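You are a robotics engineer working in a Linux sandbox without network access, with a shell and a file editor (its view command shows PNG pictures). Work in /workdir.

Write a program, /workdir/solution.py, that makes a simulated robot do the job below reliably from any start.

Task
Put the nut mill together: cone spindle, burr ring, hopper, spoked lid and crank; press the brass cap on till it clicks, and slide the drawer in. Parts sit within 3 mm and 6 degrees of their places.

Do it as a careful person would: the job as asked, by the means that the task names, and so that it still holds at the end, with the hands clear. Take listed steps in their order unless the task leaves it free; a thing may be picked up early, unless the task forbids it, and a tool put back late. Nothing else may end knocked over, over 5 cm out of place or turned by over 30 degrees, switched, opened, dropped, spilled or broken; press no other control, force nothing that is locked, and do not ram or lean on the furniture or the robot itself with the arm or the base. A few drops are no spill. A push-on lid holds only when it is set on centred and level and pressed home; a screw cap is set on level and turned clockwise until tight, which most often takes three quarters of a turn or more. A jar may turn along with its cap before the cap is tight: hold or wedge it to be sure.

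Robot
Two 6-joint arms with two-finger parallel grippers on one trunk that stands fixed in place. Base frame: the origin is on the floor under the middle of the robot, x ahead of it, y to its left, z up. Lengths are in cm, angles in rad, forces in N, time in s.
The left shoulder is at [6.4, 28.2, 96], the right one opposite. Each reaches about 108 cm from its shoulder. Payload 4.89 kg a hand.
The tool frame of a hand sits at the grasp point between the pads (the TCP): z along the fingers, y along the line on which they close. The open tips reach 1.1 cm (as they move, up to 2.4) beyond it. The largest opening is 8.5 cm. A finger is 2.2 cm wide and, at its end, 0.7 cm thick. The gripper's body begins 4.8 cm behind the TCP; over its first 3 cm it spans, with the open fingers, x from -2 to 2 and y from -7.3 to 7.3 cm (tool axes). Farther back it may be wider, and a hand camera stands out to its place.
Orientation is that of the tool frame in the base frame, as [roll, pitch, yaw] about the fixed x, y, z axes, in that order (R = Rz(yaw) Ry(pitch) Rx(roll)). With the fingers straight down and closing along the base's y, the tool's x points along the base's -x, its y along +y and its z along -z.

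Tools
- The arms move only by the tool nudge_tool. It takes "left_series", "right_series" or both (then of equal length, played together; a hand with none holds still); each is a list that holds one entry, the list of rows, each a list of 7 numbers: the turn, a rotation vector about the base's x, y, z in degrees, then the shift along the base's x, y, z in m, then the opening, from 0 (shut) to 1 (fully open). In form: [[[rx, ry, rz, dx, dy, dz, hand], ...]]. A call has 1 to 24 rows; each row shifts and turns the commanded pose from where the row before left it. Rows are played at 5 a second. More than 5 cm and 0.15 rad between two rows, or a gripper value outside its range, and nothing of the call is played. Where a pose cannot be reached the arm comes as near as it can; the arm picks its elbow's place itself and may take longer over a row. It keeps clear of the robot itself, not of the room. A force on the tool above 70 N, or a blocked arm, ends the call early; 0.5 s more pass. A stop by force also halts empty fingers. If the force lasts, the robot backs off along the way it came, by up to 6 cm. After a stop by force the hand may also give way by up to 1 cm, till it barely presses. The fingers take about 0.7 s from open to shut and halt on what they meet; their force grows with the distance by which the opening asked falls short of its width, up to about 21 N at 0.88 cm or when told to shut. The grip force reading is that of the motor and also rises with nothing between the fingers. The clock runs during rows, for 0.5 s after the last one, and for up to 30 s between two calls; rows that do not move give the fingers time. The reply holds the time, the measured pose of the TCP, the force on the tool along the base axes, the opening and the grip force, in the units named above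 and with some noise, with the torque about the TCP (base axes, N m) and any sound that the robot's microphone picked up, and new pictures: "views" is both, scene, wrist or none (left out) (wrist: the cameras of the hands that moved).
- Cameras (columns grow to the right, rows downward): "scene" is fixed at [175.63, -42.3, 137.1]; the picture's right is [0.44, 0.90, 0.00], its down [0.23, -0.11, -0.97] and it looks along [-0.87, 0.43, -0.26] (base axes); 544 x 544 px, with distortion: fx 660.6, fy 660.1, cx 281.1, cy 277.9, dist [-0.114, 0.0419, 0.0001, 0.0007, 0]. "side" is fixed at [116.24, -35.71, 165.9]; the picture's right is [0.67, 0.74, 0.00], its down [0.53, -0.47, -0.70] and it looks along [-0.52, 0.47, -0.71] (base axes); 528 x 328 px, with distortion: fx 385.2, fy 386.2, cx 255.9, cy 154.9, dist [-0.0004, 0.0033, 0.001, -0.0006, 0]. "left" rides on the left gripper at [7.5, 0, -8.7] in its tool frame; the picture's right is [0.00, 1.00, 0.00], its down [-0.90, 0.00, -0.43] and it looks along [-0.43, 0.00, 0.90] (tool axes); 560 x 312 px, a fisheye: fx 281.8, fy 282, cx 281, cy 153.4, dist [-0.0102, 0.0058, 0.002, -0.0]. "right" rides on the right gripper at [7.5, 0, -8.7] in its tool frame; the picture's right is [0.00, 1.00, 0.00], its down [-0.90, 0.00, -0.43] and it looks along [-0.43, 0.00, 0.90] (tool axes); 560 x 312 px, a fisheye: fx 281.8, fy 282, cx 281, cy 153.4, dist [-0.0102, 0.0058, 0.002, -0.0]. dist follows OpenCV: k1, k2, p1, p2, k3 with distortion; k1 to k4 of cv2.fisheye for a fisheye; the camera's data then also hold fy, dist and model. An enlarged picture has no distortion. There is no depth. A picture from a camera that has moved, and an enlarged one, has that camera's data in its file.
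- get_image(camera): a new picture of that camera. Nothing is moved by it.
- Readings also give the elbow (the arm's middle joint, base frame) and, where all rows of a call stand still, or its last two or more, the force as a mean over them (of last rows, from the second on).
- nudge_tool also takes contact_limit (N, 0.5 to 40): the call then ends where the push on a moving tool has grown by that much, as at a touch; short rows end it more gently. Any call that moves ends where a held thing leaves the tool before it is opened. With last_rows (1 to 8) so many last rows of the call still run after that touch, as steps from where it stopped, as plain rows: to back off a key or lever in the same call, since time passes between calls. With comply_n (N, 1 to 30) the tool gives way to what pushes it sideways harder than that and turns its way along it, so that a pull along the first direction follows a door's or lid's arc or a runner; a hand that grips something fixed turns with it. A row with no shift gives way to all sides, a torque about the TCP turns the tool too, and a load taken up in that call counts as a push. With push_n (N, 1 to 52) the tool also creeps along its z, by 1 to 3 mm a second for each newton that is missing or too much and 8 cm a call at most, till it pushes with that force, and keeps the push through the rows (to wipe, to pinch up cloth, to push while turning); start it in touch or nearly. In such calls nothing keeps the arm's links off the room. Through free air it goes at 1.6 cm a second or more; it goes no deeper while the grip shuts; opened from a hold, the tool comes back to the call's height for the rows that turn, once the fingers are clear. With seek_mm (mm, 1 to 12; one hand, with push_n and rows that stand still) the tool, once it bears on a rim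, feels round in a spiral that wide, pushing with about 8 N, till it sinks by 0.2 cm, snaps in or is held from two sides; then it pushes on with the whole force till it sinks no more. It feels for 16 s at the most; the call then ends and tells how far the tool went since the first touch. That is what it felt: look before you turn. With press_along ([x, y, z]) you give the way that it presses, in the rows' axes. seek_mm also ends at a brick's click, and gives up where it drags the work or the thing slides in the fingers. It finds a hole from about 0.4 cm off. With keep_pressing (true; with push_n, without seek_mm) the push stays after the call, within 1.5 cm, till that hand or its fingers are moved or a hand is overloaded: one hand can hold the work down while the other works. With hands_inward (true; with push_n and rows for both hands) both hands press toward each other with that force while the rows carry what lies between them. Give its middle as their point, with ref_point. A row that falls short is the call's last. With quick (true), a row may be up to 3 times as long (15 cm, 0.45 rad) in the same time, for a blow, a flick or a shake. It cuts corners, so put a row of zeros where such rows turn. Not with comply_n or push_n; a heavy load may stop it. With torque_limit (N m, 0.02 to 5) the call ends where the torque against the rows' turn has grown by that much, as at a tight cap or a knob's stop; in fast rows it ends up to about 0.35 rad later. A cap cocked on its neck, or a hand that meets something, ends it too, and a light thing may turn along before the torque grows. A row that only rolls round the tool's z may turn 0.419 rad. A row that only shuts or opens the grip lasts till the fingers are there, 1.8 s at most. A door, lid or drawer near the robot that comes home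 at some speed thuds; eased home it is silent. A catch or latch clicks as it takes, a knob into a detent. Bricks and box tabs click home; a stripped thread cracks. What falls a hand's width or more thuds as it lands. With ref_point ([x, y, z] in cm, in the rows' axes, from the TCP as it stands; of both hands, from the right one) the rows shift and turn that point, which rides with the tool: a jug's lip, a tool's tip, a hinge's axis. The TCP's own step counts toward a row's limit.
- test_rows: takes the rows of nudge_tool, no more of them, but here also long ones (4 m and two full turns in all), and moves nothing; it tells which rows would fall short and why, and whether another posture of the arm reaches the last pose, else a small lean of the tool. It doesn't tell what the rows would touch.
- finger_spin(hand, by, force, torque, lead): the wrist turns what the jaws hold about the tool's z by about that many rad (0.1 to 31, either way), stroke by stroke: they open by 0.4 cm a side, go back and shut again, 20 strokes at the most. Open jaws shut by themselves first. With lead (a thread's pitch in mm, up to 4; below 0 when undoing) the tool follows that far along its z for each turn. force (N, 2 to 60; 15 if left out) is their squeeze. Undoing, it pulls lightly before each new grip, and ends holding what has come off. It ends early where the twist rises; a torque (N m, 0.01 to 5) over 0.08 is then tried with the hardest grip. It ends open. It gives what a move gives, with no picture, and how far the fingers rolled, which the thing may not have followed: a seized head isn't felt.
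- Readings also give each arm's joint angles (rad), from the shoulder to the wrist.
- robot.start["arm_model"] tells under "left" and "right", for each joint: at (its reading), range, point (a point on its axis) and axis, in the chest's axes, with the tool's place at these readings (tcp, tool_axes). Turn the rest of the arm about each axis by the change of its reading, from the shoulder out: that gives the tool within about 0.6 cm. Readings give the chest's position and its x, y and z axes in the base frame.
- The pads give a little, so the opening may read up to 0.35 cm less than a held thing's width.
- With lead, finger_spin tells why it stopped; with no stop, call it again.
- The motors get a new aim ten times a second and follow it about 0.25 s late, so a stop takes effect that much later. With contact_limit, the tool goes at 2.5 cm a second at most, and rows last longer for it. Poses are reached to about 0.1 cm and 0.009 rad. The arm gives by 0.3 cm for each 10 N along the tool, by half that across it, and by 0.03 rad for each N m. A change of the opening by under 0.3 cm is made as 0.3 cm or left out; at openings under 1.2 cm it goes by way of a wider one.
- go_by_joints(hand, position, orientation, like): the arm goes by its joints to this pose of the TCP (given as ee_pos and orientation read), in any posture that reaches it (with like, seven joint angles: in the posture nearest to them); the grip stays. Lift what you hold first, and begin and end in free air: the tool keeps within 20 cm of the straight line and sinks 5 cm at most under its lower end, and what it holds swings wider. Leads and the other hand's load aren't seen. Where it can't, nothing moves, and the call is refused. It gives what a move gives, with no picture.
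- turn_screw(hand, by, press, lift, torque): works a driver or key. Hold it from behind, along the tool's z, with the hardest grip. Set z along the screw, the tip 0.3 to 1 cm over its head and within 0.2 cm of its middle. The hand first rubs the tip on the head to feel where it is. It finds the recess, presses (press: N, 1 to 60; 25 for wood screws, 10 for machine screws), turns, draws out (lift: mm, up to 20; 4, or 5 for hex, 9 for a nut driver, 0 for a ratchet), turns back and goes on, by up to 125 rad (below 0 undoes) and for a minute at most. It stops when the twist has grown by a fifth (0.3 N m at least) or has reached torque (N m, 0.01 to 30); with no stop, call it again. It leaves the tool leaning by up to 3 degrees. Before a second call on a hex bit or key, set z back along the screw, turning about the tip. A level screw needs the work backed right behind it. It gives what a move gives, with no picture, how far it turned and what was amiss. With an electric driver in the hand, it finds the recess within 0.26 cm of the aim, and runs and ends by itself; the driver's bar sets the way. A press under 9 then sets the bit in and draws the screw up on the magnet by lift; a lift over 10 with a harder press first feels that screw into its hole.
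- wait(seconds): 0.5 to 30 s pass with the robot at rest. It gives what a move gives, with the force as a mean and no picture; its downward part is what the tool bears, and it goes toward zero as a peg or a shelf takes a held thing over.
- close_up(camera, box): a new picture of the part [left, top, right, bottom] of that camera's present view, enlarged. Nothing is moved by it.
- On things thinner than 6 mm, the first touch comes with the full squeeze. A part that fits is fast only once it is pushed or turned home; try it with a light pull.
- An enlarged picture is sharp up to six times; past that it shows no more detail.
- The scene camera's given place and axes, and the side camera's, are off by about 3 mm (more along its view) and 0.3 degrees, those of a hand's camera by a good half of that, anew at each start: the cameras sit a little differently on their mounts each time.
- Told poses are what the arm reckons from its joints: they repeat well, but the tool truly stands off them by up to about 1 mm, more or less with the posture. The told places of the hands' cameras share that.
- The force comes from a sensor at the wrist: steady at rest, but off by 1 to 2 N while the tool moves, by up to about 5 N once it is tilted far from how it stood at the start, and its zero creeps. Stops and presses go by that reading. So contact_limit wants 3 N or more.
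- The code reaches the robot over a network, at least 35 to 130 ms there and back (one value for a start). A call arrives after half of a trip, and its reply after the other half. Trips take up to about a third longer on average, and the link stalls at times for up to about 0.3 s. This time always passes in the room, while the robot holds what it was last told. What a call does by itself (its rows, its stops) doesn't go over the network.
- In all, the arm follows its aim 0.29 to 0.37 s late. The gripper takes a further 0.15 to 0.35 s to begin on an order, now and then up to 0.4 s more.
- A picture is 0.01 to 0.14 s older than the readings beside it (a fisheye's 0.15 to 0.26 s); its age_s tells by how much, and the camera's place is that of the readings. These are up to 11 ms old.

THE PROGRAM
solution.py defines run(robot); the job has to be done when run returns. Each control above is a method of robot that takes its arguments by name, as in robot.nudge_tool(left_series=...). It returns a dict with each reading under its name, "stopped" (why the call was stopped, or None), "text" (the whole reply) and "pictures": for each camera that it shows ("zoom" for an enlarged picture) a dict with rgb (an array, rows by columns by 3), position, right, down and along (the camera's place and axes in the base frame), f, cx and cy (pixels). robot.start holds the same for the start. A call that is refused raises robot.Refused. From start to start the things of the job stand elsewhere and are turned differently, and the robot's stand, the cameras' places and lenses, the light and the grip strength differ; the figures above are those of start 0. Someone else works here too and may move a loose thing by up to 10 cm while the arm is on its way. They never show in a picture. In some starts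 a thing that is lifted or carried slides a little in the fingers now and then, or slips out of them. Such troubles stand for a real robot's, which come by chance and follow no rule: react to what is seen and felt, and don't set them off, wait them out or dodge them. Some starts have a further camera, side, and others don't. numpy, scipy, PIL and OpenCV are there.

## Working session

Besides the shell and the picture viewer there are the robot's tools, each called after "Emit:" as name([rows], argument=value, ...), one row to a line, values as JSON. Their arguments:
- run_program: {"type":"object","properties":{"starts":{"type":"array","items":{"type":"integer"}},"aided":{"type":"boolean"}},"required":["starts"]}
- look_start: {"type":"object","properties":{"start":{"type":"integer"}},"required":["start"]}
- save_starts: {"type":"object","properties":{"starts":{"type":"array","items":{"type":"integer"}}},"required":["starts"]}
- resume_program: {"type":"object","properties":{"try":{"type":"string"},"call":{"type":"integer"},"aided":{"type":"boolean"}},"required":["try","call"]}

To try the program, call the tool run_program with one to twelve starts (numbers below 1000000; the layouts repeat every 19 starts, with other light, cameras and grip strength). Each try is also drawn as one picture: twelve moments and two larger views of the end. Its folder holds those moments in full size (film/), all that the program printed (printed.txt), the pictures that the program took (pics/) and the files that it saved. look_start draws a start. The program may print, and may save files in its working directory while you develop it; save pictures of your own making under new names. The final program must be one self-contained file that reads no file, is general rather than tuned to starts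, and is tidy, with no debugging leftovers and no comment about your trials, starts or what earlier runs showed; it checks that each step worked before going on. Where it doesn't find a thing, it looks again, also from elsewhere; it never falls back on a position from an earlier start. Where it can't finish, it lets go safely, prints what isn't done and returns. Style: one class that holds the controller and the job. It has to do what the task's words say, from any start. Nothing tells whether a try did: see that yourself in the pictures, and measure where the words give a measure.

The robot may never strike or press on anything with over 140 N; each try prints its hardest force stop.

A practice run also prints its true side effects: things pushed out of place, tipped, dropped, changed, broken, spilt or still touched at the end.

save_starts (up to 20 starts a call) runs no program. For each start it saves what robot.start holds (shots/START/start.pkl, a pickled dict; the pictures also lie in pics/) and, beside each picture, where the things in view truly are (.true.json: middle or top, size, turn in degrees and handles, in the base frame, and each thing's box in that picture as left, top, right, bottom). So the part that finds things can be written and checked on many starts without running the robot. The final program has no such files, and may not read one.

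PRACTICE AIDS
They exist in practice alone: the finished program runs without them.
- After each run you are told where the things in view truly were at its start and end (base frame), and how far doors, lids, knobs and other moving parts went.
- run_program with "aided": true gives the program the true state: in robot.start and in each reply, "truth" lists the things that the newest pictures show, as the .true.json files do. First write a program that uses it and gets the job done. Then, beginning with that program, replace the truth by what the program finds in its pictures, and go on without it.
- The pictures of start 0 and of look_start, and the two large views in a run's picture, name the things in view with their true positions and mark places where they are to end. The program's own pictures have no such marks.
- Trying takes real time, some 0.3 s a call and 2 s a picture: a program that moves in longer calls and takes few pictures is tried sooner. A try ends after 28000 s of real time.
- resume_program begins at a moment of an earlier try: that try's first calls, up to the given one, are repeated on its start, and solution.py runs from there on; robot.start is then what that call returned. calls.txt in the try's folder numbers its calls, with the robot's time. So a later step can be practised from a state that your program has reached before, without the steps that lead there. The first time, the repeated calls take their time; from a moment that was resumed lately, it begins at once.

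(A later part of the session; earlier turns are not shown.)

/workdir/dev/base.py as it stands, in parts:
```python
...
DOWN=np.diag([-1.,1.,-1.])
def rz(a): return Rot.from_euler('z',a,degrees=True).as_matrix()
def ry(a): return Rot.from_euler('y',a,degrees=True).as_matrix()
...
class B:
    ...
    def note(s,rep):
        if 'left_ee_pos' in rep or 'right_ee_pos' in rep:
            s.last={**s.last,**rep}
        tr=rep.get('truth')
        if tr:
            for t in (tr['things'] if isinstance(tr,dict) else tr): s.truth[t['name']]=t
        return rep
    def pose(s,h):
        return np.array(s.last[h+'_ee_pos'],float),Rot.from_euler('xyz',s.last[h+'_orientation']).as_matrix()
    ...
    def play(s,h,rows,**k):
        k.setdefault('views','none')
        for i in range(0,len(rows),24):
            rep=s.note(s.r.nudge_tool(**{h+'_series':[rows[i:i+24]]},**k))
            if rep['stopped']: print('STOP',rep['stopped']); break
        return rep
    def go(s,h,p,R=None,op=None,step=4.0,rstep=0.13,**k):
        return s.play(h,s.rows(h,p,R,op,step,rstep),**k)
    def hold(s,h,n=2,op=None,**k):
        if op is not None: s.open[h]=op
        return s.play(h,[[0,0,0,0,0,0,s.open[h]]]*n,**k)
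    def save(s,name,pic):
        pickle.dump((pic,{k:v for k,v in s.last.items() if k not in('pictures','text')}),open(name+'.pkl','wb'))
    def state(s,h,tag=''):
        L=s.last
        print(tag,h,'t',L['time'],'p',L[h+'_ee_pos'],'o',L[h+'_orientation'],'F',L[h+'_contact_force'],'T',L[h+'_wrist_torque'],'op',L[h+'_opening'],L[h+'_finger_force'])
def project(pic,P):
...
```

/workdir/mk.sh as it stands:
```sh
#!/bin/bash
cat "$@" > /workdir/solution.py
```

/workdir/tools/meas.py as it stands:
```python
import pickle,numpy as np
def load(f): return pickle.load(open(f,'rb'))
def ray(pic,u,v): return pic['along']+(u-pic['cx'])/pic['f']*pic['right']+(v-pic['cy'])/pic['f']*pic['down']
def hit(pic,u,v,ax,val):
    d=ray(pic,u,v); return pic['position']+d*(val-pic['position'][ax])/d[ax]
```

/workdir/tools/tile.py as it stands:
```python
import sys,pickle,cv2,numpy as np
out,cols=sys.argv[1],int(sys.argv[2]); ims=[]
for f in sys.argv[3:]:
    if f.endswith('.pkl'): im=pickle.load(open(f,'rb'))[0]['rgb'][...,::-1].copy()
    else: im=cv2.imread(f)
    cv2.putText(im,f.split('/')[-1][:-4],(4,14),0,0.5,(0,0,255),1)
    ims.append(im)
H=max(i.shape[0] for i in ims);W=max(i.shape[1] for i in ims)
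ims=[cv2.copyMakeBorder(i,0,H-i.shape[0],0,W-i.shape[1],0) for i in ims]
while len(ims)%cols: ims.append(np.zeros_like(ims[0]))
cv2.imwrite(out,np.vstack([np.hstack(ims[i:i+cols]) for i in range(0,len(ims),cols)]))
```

View /tmp/a.png

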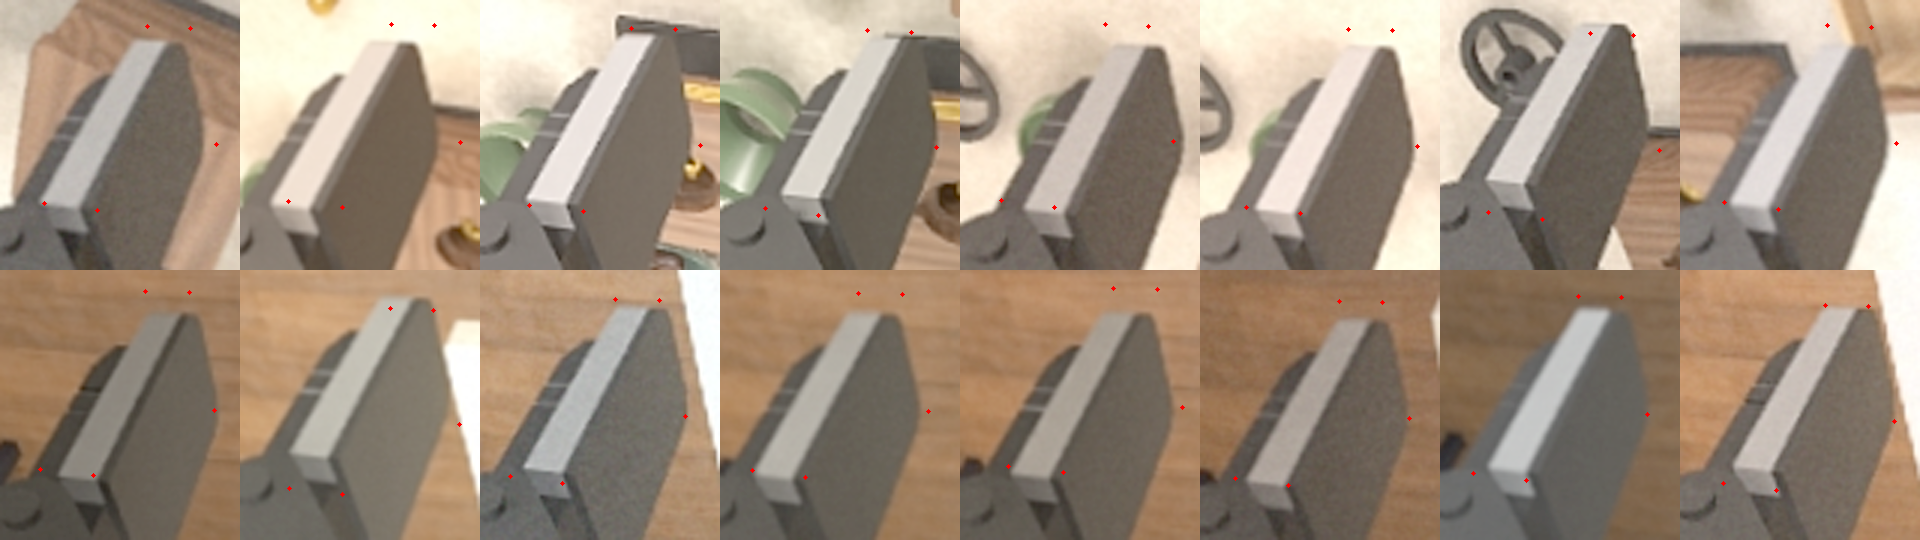

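```bash
cd /workdir; cat > dev/e3.py <<'E'
CAM=np.array([7.5,0,-8.7]); AL=np.array([-0.43,0,0.9]); AL=AL/np.linalg.norm(AL)
def run(robot):
    b=B(robot)
    T=dict(b.truth)
    C=lambda n:np.array(T[n]['centre'])
    def snap(h,name,c,half):
        pic=b.note(robot.get_image(camera=h))['pictures'][h]
        dist=np.linalg.norm(c-pic['position'])
        u,v=project(pic,c)[0]; w=half/dist*282
        rep=robot.close_up(camera=h,box=[int(u-w),int(v-w),int(u+w),int(v+w)])
        b.save(name,rep['pictures']['zoom'])
    def look(h,name,c,dist,yaw,tilt,half):
        R=rz(yaw)@ry(tilt)@DOWN
        b.go(h,c-R@AL*dist-R@CAM,R); b.hold(h,2); snap(h,name,c,half)
    # the left hand seen from the right one
    b.go('left',[58,22,118],DOWN,.6)
    look('right','hand',np.array([55,22,134.]),45,90,-64.5,22)
    b.go('right',[45,-35,125],DOWN)
    c=C('nut mill case')
    look('left','slot',c+[-6,0,-1],22,-3,-30,7.5)
    look('left','bore1',c+[0,0,3],20,-3,5,3.6)
    look('left','bore2',c+[0,0,3],20,-3,45,3.6)
    b.go('left',[64,24,108],DOWN)
    for op in (1,.5,0):
        b.hold('left',1,op); b.hold('left',2); b.state('left')
        rep=robot.close_up(camera='left',box=[120,150,440,312]); b.save('fing%d'%(op*10),rep['pictures']['zoom'])
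    for d in (.05,.05,.02,-.1,.3,0,0):
        b.play('left',[[0,0,0,d/100,0,0,0]]); b.state('left',str(d))
    # case
    b.go('left',[64,15,112],DOWN,.65)
    a=np.radians(T['nut mill case']['yaw']-90); f=np.array([np.cos(a),np.sin(a),0])
    R=rz(90-3)@DOWN; g=c+f*4.2; g[2]=99.7
    b.go('left',g+[0,0,6],R); b.hold('left',1); b.go('left',g,R,step=.5); b.hold('left',1,0); b.hold('left',3); b.state('left','grip')
    b.go('left',g+[0,0,.8],step=.2); b.hold('left',3); b.state('left','lift')
    b.go('left',g,step=.2); b.hold('left',3); b.state('left','down')
    b.go('left',g+[0,-1.5,0],step=.2); b.state('left','drag')
    for i in range(4):
        b.play('left',[[0,0,3,0,0,0,0]]*5,ref_point=(-rz(15*i)@f*4.2).tolist()); b.state('left','turn')
    b.go('left',b.pose('left')[0]+[6.5,-0,0],step=.3); b.state('left','drag')
    b.hold('left',1,.65); b.go('left',b.pose('left')[0]+[0,0,15]); b.hold('left',2,views='both')
E
./mk.sh dev/base.py dev/e3.py
```

```text
(no output)
```

Emit:
run_program(starts=[13], aided=true)

```text
start 13: the program ran to its end; ended at 76 s after 54 calls; force stops 0; side effects: none; picture: runs/006_start13/film.png
truly, at the start (base frame, cm): nut mill case middle [63.9, 4.7, 94.2], turned -93.0 degrees; cone spindle middle [72.0, 17.2, 97.1], turned -95.0 degrees; burr ring middle [49.4, -7.3, 91.2], turned 117.0 degrees; hopper middle [61.3, -11.8, 92.7], turned -99.0 degrees; spoked lid middle [64.8, -26.0, 91.3], turned -157.0 degrees; crank middle [56.4, 26.7, 92.0], turned -106.0 degrees; mill drawer middle [50.2, 10.2, 92.2], turned 172.0 degrees; brass cap middle [54.6, 35.9, 90.9], turned -73.0 degrees; spindle block middle [72.0, 17.2, 90.9], turned -95.0 degrees; teaspoon middle [78.5, -22.0, 90.7], turned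 -82.0 degrees; dried date middle [80.2, -5.6, 91.5], turned -95.0 degrees; kitchen scale tare button middle [88.4, -26.5, 91.9], slid to -0.0 (shut 0.0, open 0.2); dried date middle [82.3, -5.7, 91.4], turned -88.0 degrees; date dish middle [82.5, -5.5, 91.4], turned -90.0 degrees; drinking glass middle [84.5, 6.0, 95.5], turned -90.0 degrees
truly, at the end (base frame, cm): nut mill case middle [69.7, 3.3, 94.2], turned -34.0 degrees; cone spindle middle [72.0, 17.2, 97.1], turned -95.0 degrees; burr ring middle [49.4, -7.3, 91.2], turned 117.0 degrees; hopper middle [61.3, -11.8, 92.7], turned -99.0 degrees; spoked lid middle [64.8, -26.0, 91.3], turned -157.0 degrees; crank middle [56.4, 26.7, 92.0], turned -106.0 degrees; mill drawer middle [50.2, 10.2, 92.2], turned 172.0 degrees; brass cap middle [54.6, 35.9, 90.9], turned -73.0 degrees; dried date middle [80.2, -5.6, 91.5], turned -95.0 degrees; drinking glass middle [84.5, 6.0, 95.5], turned -90.0 degrees; dried date middle [82.3, -5.7, 91.4], turned -88.0 degrees; date dish middle [82.5, -5.5, 91.4], turned -90.0 degrees; dried date middle [84.8, -5.4, 91.5], turned -82.0 degrees; spindle block middle [72.0, 17.2, 90.9], turned -95.0 degrees; teaspoon middle [78.5, -22.0, 90.7], turned -82.0 degrees; kitchen scale tare button middle [88.4, -26.5, 91.9], slid to -0.0 (shut 0.0, open 0.2)
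truly, parts that move: kitchen scale tare button slides from 0 (shut) to 2 (open) mm: -0 at the start, -0 to -0 on the way, -0 at the end
 left t 25.8 p [63.94, 24.04, 108.05] o [3.138, 0.001, 3.14] F [-0.2, -0.2, 0.4] T [0.03, -0.05, 0.0] op 8.53 0.1
 left t 28.6 p [63.94, 24.04, 108.05] o [3.138, 0.001, 3.14] F [-0.2, -0.1, 0.3] T [0.02, -0.06, -0.01] op 4.25 0.1
 left t 31.6 p [63.94, 24.04, 108.05] o [3.138, 0.001, 3.14] F [-0.5, -0.3, 0.2] T [0.05, -0.09, 0.0] op 0.0 13.3
0.05 left t 32.7 p [64.03, 23.99, 108.03] o [3.138, 0.001, 3.14] F [-0.3, -0.1, 0.1] T [0.02, -0.06, 0.01] op 0.0 13.4
0.05 left t 33.6 p [64.08, 24.1, 108.01] o [3.138, 0.001, 3.14] F [-0.3, -0.2, 0.1] T [0.04, -0.06, 0.01] op 0.0 13.1
0.02 left t 34.6 p [64.08, 24.1, 108.01] o [3.138, 0.001, 3.14] F [-0.4, -0.3, -0.1] T [0.05, -0.08, 0.01] op 0.0 12.9
-0.1 left t 35.6 p [63.92, 24.02, 108.03] o [3.138, 0.001, 3.14] F [0.2, -0.3, 0.2] T [0.05, 0.01, 0.01] op 0.0 13.3
0.3 left t 36.6 p [64.28, 24.02, 108.01] o [3.138, 0.001, 3.14] F [-0.1, 0.1, 0.0] T [-0.01, -0.04, 0.0] op 0.0 13.0
0 left t 37.5 p [64.27, 24.02, 108.03] o [3.138, 0.001, 3.14] F [0.0, 0.2, -0.1] T [-0.02, -0.02, 0.0] op 0.0 13.1
0 left t 38.5 p [64.27, 24.02, 108.03] o [3.138, 0.001, 3.14] F [-0.2, 0.2, 0.0] T [-0.01, -0.04, 0.0] op 0.0 13.0
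grip left t 50.5 p [59.63, 4.93, 99.66] o [-3.138, 0.002, -1.628] F [-2.7, -0.2, 1.3] T [0.02, 0.44, -0.16] op 3.73 20.8
lift left t 53.6 p [59.81, 4.93, 100.05] o [3.138, 0.002, -1.625] F [1.4, -0.7, -13.0] T [0.04, 0.23, -0.04] op 3.73 20.4
down left t 56.2 p [59.69, 4.94, 99.92] o [-3.133, 0.002, -1.623] F [-0.9, -0.1, -6.2] T [0.06, -0.04, 0.01] op 3.73 21.1
drag left t 58.5 p [59.64, 3.6, 99.77] o [-3.135, 0.005, -1.609] F [-4.2, 7.3, -3.3] T [0.0, -0.09, 0.44] op 3.67 20.2
turn left t 60.3 p [59.82, 2.29, 99.81] o [-3.129, 0.002, -1.377] F [3.5, -0.7, -3.9] T [0.08, -0.02, -0.41] op 3.73 20.9
turn left t 62.1 p [60.19, 1.23, 99.9] o [-3.136, -0.003, -1.11] F [0.3, 1.4, 1.3] T [-0.16, 0.06, -0.65] op 3.8 20.4
turn left t 63.9 p [60.81, 0.38, 99.9] o [-3.136, 0.003, -0.857] F [-0.2, -0.1, 0.5] T [-0.16, -0.05, -0.7] op 3.85 20.7
turn left t 65.7 p [61.65, -0.3, 99.92] o [-3.133, 0.002, -0.593] F [1.3, 0.8, 1.2] T [0.25, 0.01, -0.6] op 3.92 20.6
drag left t 70.9 p [67.82, -0.5, 99.89] o [3.142, 0.007, -0.564] F [-12.8, -2.9, 5.3] T [0.17, 0.06, 0.39] op 3.92 20.8
```

```bash
cd /workdir; f=runs/006_start13; python3 tools/tile.py /tmp/a.png 4 $f/{hand,slot,bore1,bore2,fing10,fing5,fing0}.pkl
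```

```text
(no output)
```

View /tmp/a.png

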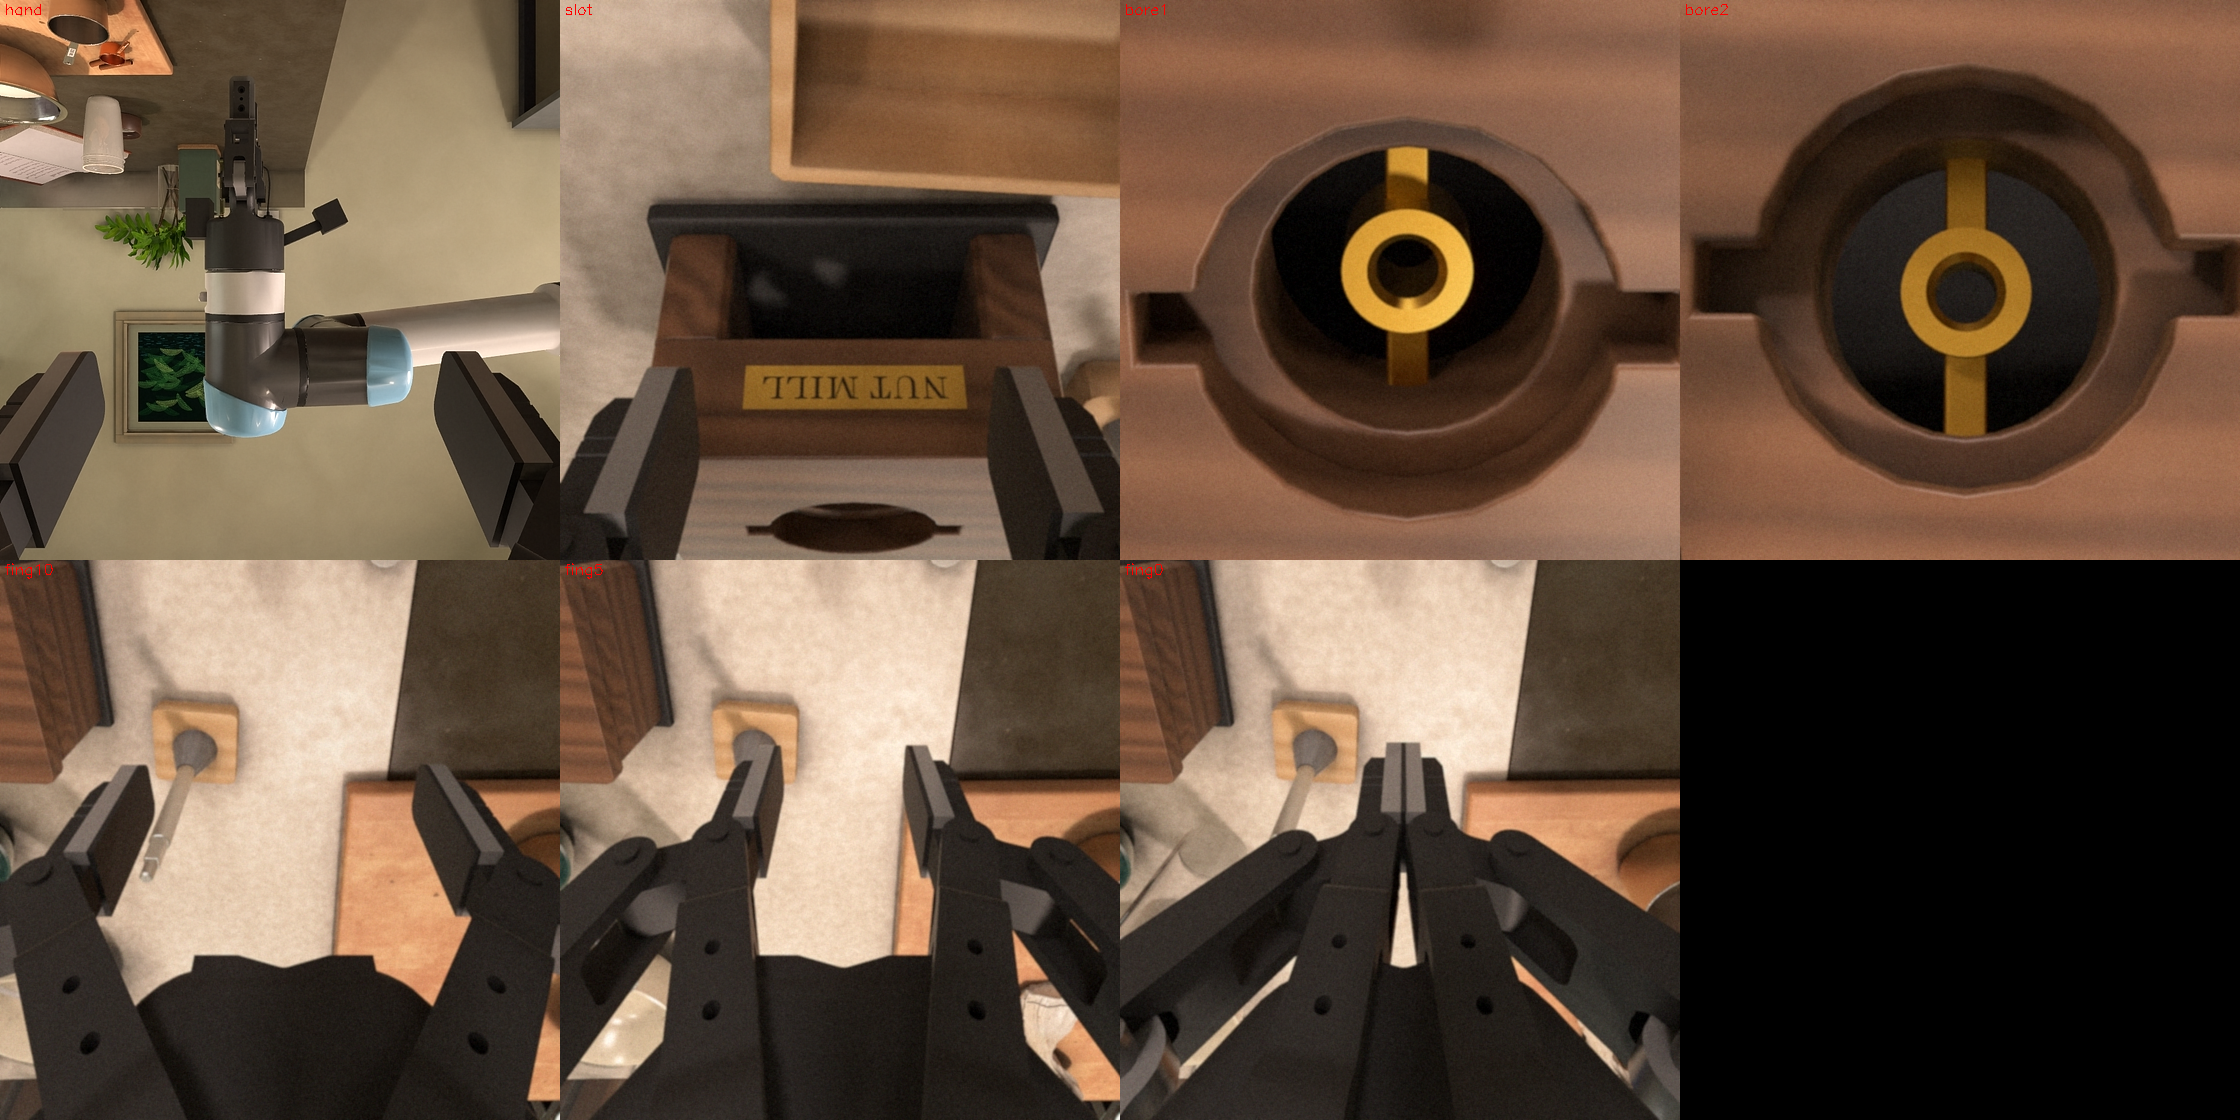

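```bash
cd /workdir; cat > /tmp/m.py <<'E'
import sys; sys.path.insert(0,'tools')
from meas import *
from scipy.spatial.transform import Rotation as Rot
np.set_printoptions(precision=2,suppress=True)
D='runs/006_start13/'
def tri(obs):
    A=np.zeros((3,3));b=np.zeros(3)
    for pic,u,v in obs:
        d=ray(pic,u,v);d/=np.linalg.norm(d);M=np.eye(3)-np.outer(d,d);A+=M;b+=M@pic['position']
    return np.linalg.solve(A,b)
p1,_=load(D+'bore1.pkl');p2,_=load(D+'bore2.pkl')
for n,a,b in [('bushL',(1342,271),(1901,292)),('bushR',(1474,271),(2032,292)),('holeL',(1367,271),(1926,292)),('notchL',(1129,291),(1689,238)),('notchL2',(1127,365),(1687,314)),('boreT',(1408,119),(1966,65)),('boreB',(1408,519),(1966,494)),('ledgeB',(1408,431),(1966,437)),('ledgeT',(1408,147),(1966,139))]:
    print(n,tri([(p1,a[0]-1120,a[1]),(p2,b[0]-1680,b[1])])-[63.9,4.7,90])
pic,_=load(D+'slot.pkl')
Rc=Rot.from_euler('z',-3,degrees=True).as_matrix();c=np.array([63.9,4.7,90])
q=dict(pic); q['position']=(pic['position']-c)@Rc
for k in('right','down','along'): q[k]=pic[k]@Rc
for n,(u,v),ax,val in [('baseL',(650,205),2,0),('baseR',(1056,205),2,0),('basetop',(850,220),0,-6.4),('wallL',(671,238),2,.6),('wallLi',(735,238),2,.6),('wallRi',(972,236),2,.6),('wallR',(1036,236),2,.6),('slotTL',(722,339),0,-5.6),('slotTR',(983,339),0,-5.6),('wallTL',(655,339),0,-5.6),('labTL',(746,366),0,-5.6),('labBR',(968,408),0,-5.6),('plate0',(850,428),0,-6),('plate1',(850,458),0,-6)]:
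    print(n,hit(q,u-560,v,ax,val))
pic,L=load(D+'hand.pkl'); t=np.array(L['left_ee_pos'])
for n,(u,v) in dict(tip=(240,77),c1=(338,198),c2=(348,221),c3=(323,234),c4=(313,210),br=(284,238),bodyL=(207,240),bodyR=(284,240),b0=(207,222),box0=(186,198),box1=(186,238),w=(205,400),top=(240,437),w1=(412,365),w1b=(370,328)).items(): print(n,hit(pic,u,v,1,t[1])-t)
E
python3 /tmp/m.py
```

```text
bushL [ 0.04 -0.85  6.48]
bushR [0.13 0.94 6.51]
holeL [ 0.06 -0.51  6.49]
notchL [-0.57 -3.36  8.5 ]
notchL2 [ 0.37 -3.43  8.59]
boreT [-2.57  0.17  8.56]
boreB [ 2.71 -0.09  8.63]
ledgeB [ 2.04 -0.06  7.43]
ledgeT [-1.88  0.14  7.29]
baseL [-5.69 -6.4   0.  ]
baseR [-5.66  6.55  0.  ]
basetop [-6.4  -0.04  1.2 ]
wallL [-4.75 -5.83  0.6 ]
wallLi [-4.74 -3.75  0.6 ]
wallRi [-4.83  3.93  0.6 ]
wallR [-4.83  6.    0.6 ]
slotTL [-5.6  -3.68  4.88]
slotTR [-5.6   3.71  4.89]
wallTL [-5.6  -5.58  4.88]
labTL [-5.6  -2.94  5.75]
labBR [-5.6   3.08  7.02]
plate0 [-6.   -0.08  7.76]
plate1 [-6.   -0.08  8.57]
tip [ 0.76  0.   -3.37]
c1 [-8.54  0.    8.11]
c2 [-9.49  0.   10.29]
c3 [-7.12  0.   11.52]
c4 [-6.17  0.    9.25]
br [-3.43  0.   11.9 ]
bodyL [ 3.87  0.   12.1 ]
bodyR [-3.43  0.   12.09]
b0 [ 3.88  0.   10.39]
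box0 [5.87 0.   8.11]
box1 [ 5.87  0.   11.91]
w [ 4.05  0.   27.27]
top [ 0.72  0.   30.77]
w1 [-15.55   0.    23.91]
w1b [-11.58   0.    20.42]
```

```bash
cd /workdir
cat > dev/e4.py <<'E'
def handR(psi,th): return rz(psi)@ry(-th)@np.diag([1.,-1,-1])
def run(robot):
    b=B(robot)
    CAM=np.array([7.5,0,-8.7])
    k=0
    for h,sg,ys in (('left',1,[42,26,10]),('right',-1,[-28,-12,4])):
        o='right' if h=='left' else 'left'
        if h=='left': b.go(o,[38,-48,124],DOWN,1)
        else:
            b.go(o,[45,40,122],handR(-150,0)); b.go(o,[38,48,124],DOWN,1)
        b.go(h,[48,sg*30,122],handR(-sg*130,10),1)
        R=handR(-sg*60,25.5)
        for j,x in enumerate((52,67,82)):
            for y in (ys if j%2==0 else ys[::-1]):
                b.go(h,np.array([x,y,130])-R@CAM,R,step=4.8,rstep=.145); b.hold(h,1)
                if abs(b.pose(h)[0]-np.array([x,y,130])+R@CAM).max()>.3: print('short',h,x,y,b.pose(h)[0]+R@CAM)
                rep=robot.close_up(camera=h,box=[128,0,434,306]); b.save('s%02d'%k,rep['pictures']['zoom']); k+=1
            if j==1:
                for op in (0,.5,1):
                    b.hold(h,1,op); b.hold(h,2)
                    w={0:50,.5:90,1:150}[op]
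                    rep=robot.close_up(camera=h,box=[281-w,max(0,min(312-2*w,225-w)),281+w,min(312,225+w)]); b.save('f_%s_%d'%(h,op*10),rep['pictures']['zoom'])
E
./mk.sh dev/base.py dev/e4.py
```

```text
(no output)
```

Emit:
run_program(starts=[8,3,10,6])

```text
start 8: the program ran to its end; ended at 82 s after 77 calls; force stops 0; side effects: none; picture: runs/007_start8/film.png
truly, at the start (base frame, cm): nut mill case middle [75.7, -3.6, 94.2], turned 93.0 degrees; cone spindle middle [80.5, 15.8, 97.1], turned -61.0 degrees; burr ring middle [61.8, -1.5, 91.2], turned 138.0 degrees; hopper middle [77.8, -21.8, 92.7], turned -17.0 degrees; spoked lid middle [64.1, -18.4, 91.3], turned 170.0 degrees; crank middle [67.1, 25.3, 92.0], turned 124.0 degrees; mill drawer middle [66.2, 11.2, 92.2], turned 97.0 degrees; brass cap middle [59.7, 34.4, 90.9], turned -179.0 degrees
truly, at the end (base frame, cm): nut mill case middle [75.7, -3.6, 94.2], turned 93.0 degrees; cone spindle middle [80.5, 15.8, 97.1], turned -61.0 degrees; burr ring middle [61.8, -1.5, 91.2], turned 138.0 degrees; hopper middle [77.8, -21.8, 92.7], turned -17.0 degrees; spoked lid middle [64.1, -18.4, 91.3], turned 170.0 degrees; crank middle [67.1, 25.3, 92.0], turned 124.0 degrees; mill drawer middle [66.2, 11.2, 92.2], turned 97.0 degrees; brass cap middle [59.7, 34.4, 90.9], turned -179.0 degrees; drinking glass middle [94.5, 6.0, 95.5], turned -90.0 degrees; dried date middle [90.2, -5.6, 91.5], turned -95.0 degrees; dried date middle [92.3, -5.7, 91.4], turned -88.0 degrees; date dish middle [92.5, -5.5, 91.4], turned -90.0 degrees; spindle block middle [80.5, 15.8, 90.9], turned -61.0 degrees; dried date middle [94.8, -5.4, 91.5], turned -82.0 degrees; teaspoon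 middle [88.5, -22.0, 90.7], turned -82.0 degrees; cream bowl middle [112.0, -0.5, 93.2], turned -90.0 degrees
truly, parts that move: kitchen scale tare button slides from 0 (shut) to 2 (open) mm: -0 at the start, -0 to -0 on the way, -0 at the end

start 3: the program ran to its end; ended at 75 s after 77 calls; force stops 0; side effects: none; picture: runs/007_start3/film.png
truly, at the start (base frame, cm): nut mill case middle [78.4, 19.8, 94.2], turned 173.0 degrees; cone spindle middle [78.6, 33.4, 97.1], turned -107.0 degrees; burr ring middle [67.1, 35.1, 91.2], turned 63.0 degrees; hopper middle [80.0, 3.7, 92.7], turned -61.0 degrees; spoked lid middle [78.0, -12.5, 91.3], turned 2.0 degrees; crank middle [98.3, 33.2, 92.0], turned -68.0 degrees; mill drawer middle [71.0, 46.8, 92.2], turned 86.0 degrees; brass cap middle [62.8, 9.5, 90.9], turned -71.0 degrees
truly, at the end (base frame, cm): nut mill case middle [78.4, 19.8, 94.2], turned 173.0 degrees; cone spindle middle [78.6, 33.4, 97.1], turned -107.0 degrees; burr ring middle [67.1, 35.1, 91.2], turned 63.0 degrees; hopper middle [80.0, 3.7, 92.7], turned -61.0 degrees; spoked lid middle [78.0, -12.5, 91.3], turned 2.0 degrees; crank middle [98.3, 33.2, 92.0], turned -68.0 degrees; mill drawer middle [71.0, 46.8, 92.2], turned 86.0 degrees; brass cap middle [62.8, 9.5, 90.9], turned -71.0 degrees; dried date middle [95.2, 9.3, 91.5], turned -95.0 degrees; teaspoon middle [93.5, -7.0, 90.7], turned -82.0 degrees; dried date middle [97.3, 9.3, 91.4], turned -88.0 degrees; date dish middle [97.5, 9.5, 91.4], turned -90.0 degrees; dried date middle [99.8, 9.6, 91.5], turned -82.0 degrees; drinking glass middle [99.5, 21.0, 95.5], turned -90.0 degrees; kitchen scale tare button middle [103.4, -11.5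, 91.9], slid to -0.0 (shut 0.0, open 0.2); spindle block middle [78.6, 33.4, 90.9], turned -107.0 degrees
truly, parts that move: kitchen scale tare button slides from 0 (shut) to 2 (open) mm: -0 at the start, -0 to -0 on the way, -0 at the end

start 10: the program ran to its end; ended at 78 s after 77 calls; force stops 0; side effects: none; picture: runs/007_start10/film.png
truly, at the start (base frame, cm): nut mill case middle [67.1, 12.3, 94.2], turned -109.0 degrees; cone spindle middle [72.8, 27.4, 97.1], turned -82.0 degrees; burr ring middle [53.1, 11.5, 91.2], turned -126.0 degrees; hopper middle [62.7, -3.2, 92.7], turned -84.0 degrees; spoked lid middle [60.8, -17.9, 91.3], turned 82.0 degrees; crank middle [59.4, 47.7, 92.0], turned -95.0 degrees; mill drawer middle [57.6, 29.9, 92.2], turned -102.0 degrees; brass cap middle [49.2, 45.9, 90.9], turned 134.0 degrees
truly, at the end (base frame, cm): nut mill case middle [67.1, 12.3, 94.2], turned -109.0 degrees; cone spindle middle [72.8, 27.4, 97.1], turned -82.0 degrees; burr ring middle [53.1, 11.5, 91.2], turned -126.0 degrees; hopper middle [62.7, -3.2, 92.7], turned -84.0 degrees; spoked lid middle [60.8, -17.9, 91.3], turned 82.0 degrees; crank middle [59.4, 47.7, 92.0], turned -95.0 degrees; mill drawer middle [57.6, 29.9, 92.2], turned -102.0 degrees; brass cap middle [49.2, 45.9, 90.9], turned 134.0 degrees; dried date middle [80.2, 4.4, 91.5], turned -95.0 degrees; dried date middle [82.3, 4.3, 91.4], turned -88.0 degrees; dried date middle [84.8, 4.6, 91.5], turned -82.0 degrees; date dish middle [82.5, 4.5, 91.4], turned -90.0 degrees; drinking glass middle [84.5, 16.0, 95.5], turned -90.0 degrees; teaspoon middle [78.5, -12.0, 90.7], turned -82.0 degrees; kitchen scale tare button middle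 [88.4, -16.5, 91.9], slid to -0.0 (shut 0.0, open 0.2); kitchen scale middle [97.0, -11.0, 90.9], turned -90.0 degrees
truly, parts that move: kitchen scale tare button slides from 0 (shut) to 2 (open) mm: -0 at the start, -0 to -0 on the way, -0 at the end

start 6: the program ran to its end; ended at 81 s after 77 calls; force stops 0; side effects: none; picture: runs/007_start6/film.png
truly, at the start (base frame, cm): nut mill case middle [82.5, 4.7, 94.2], turned -89.0 degrees; cone spindle middle [83.7, 23.7, 97.1], turned -76.0 degrees; burr ring middle [70.3, -4.0, 91.2], turned 49.0 degrees; hopper middle [87.9, -16.2, 92.7], turned 84.0 degrees; spoked lid middle [73.5, -19.3, 91.3], turned -147.0 degrees; crank middle [78.3, 41.3, 92.0], turned -93.0 degrees; mill drawer middle [70.9, 24.3, 92.2], turned 23.0 degrees; brass cap middle [93.0, 6.9, 90.9], turned 21.0 degrees
truly, at the end (base frame, cm): nut mill case middle [82.5, 4.7, 94.2], turned -89.0 degrees; cone spindle middle [83.7, 23.7, 97.1], turned -76.0 degrees; burr ring middle [70.3, -4.0, 91.2], turned 49.0 degrees; hopper middle [87.9, -16.2, 92.7], turned 84.0 degrees; spoked lid middle [73.5, -19.3, 91.3], turned -147.0 degrees; crank middle [78.3, 41.3, 92.0], turned -93.0 degrees; mill drawer middle [70.9, 24.3, 92.2], turned 23.0 degrees; brass cap middle [93.0, 6.9, 90.9], turned 21.0 degrees; dried date middle [100.2, -0.6, 91.5], turned -95.0 degrees; dried date middle [102.3, -0.7, 91.4], turned -88.0 degrees; date dish middle [102.5, -0.5, 91.4], turned -90.0 degrees; drinking glass middle [104.5, 11.0, 95.5], turned -90.0 degrees; spindle block middle [83.7, 23.7, 90.9], turned -76.0 degrees; dried date middle [104.8, -0.4, 91.5], turned -82.0 degrees; teaspoon middle [98.5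, -17.0, 90.7], turned -82.0 degrees
truly, parts that move: kitchen scale tare button slides from 0 (shut) to 2 (open) mm: -0 at the start, -0 to -0 on the way, -0 at the end
```

```bash
cd /workdir; cat runs/007_start*/printed.txt; python3 tools/tile.py /tmp/a.png 4 runs/007_start8/s{04,05,07,16}.pkl runs/007_start3/s{04,06,07}.pkl runs/007_start10/s01.pkl runs/007_start10/s07.pkl runs/007_start6/s{03,08}.pkl runs/007_start6/f_left_5.pkl; python3 -c "
import cv2;a=cv2.imread('/tmp/a.png');cv2.imwrite('/tmp/a.jpg',cv2.resize(a,None,fx=.8,fy=.8,interpolation=cv2.INTER_AREA))"
```

```text
(no output)
```

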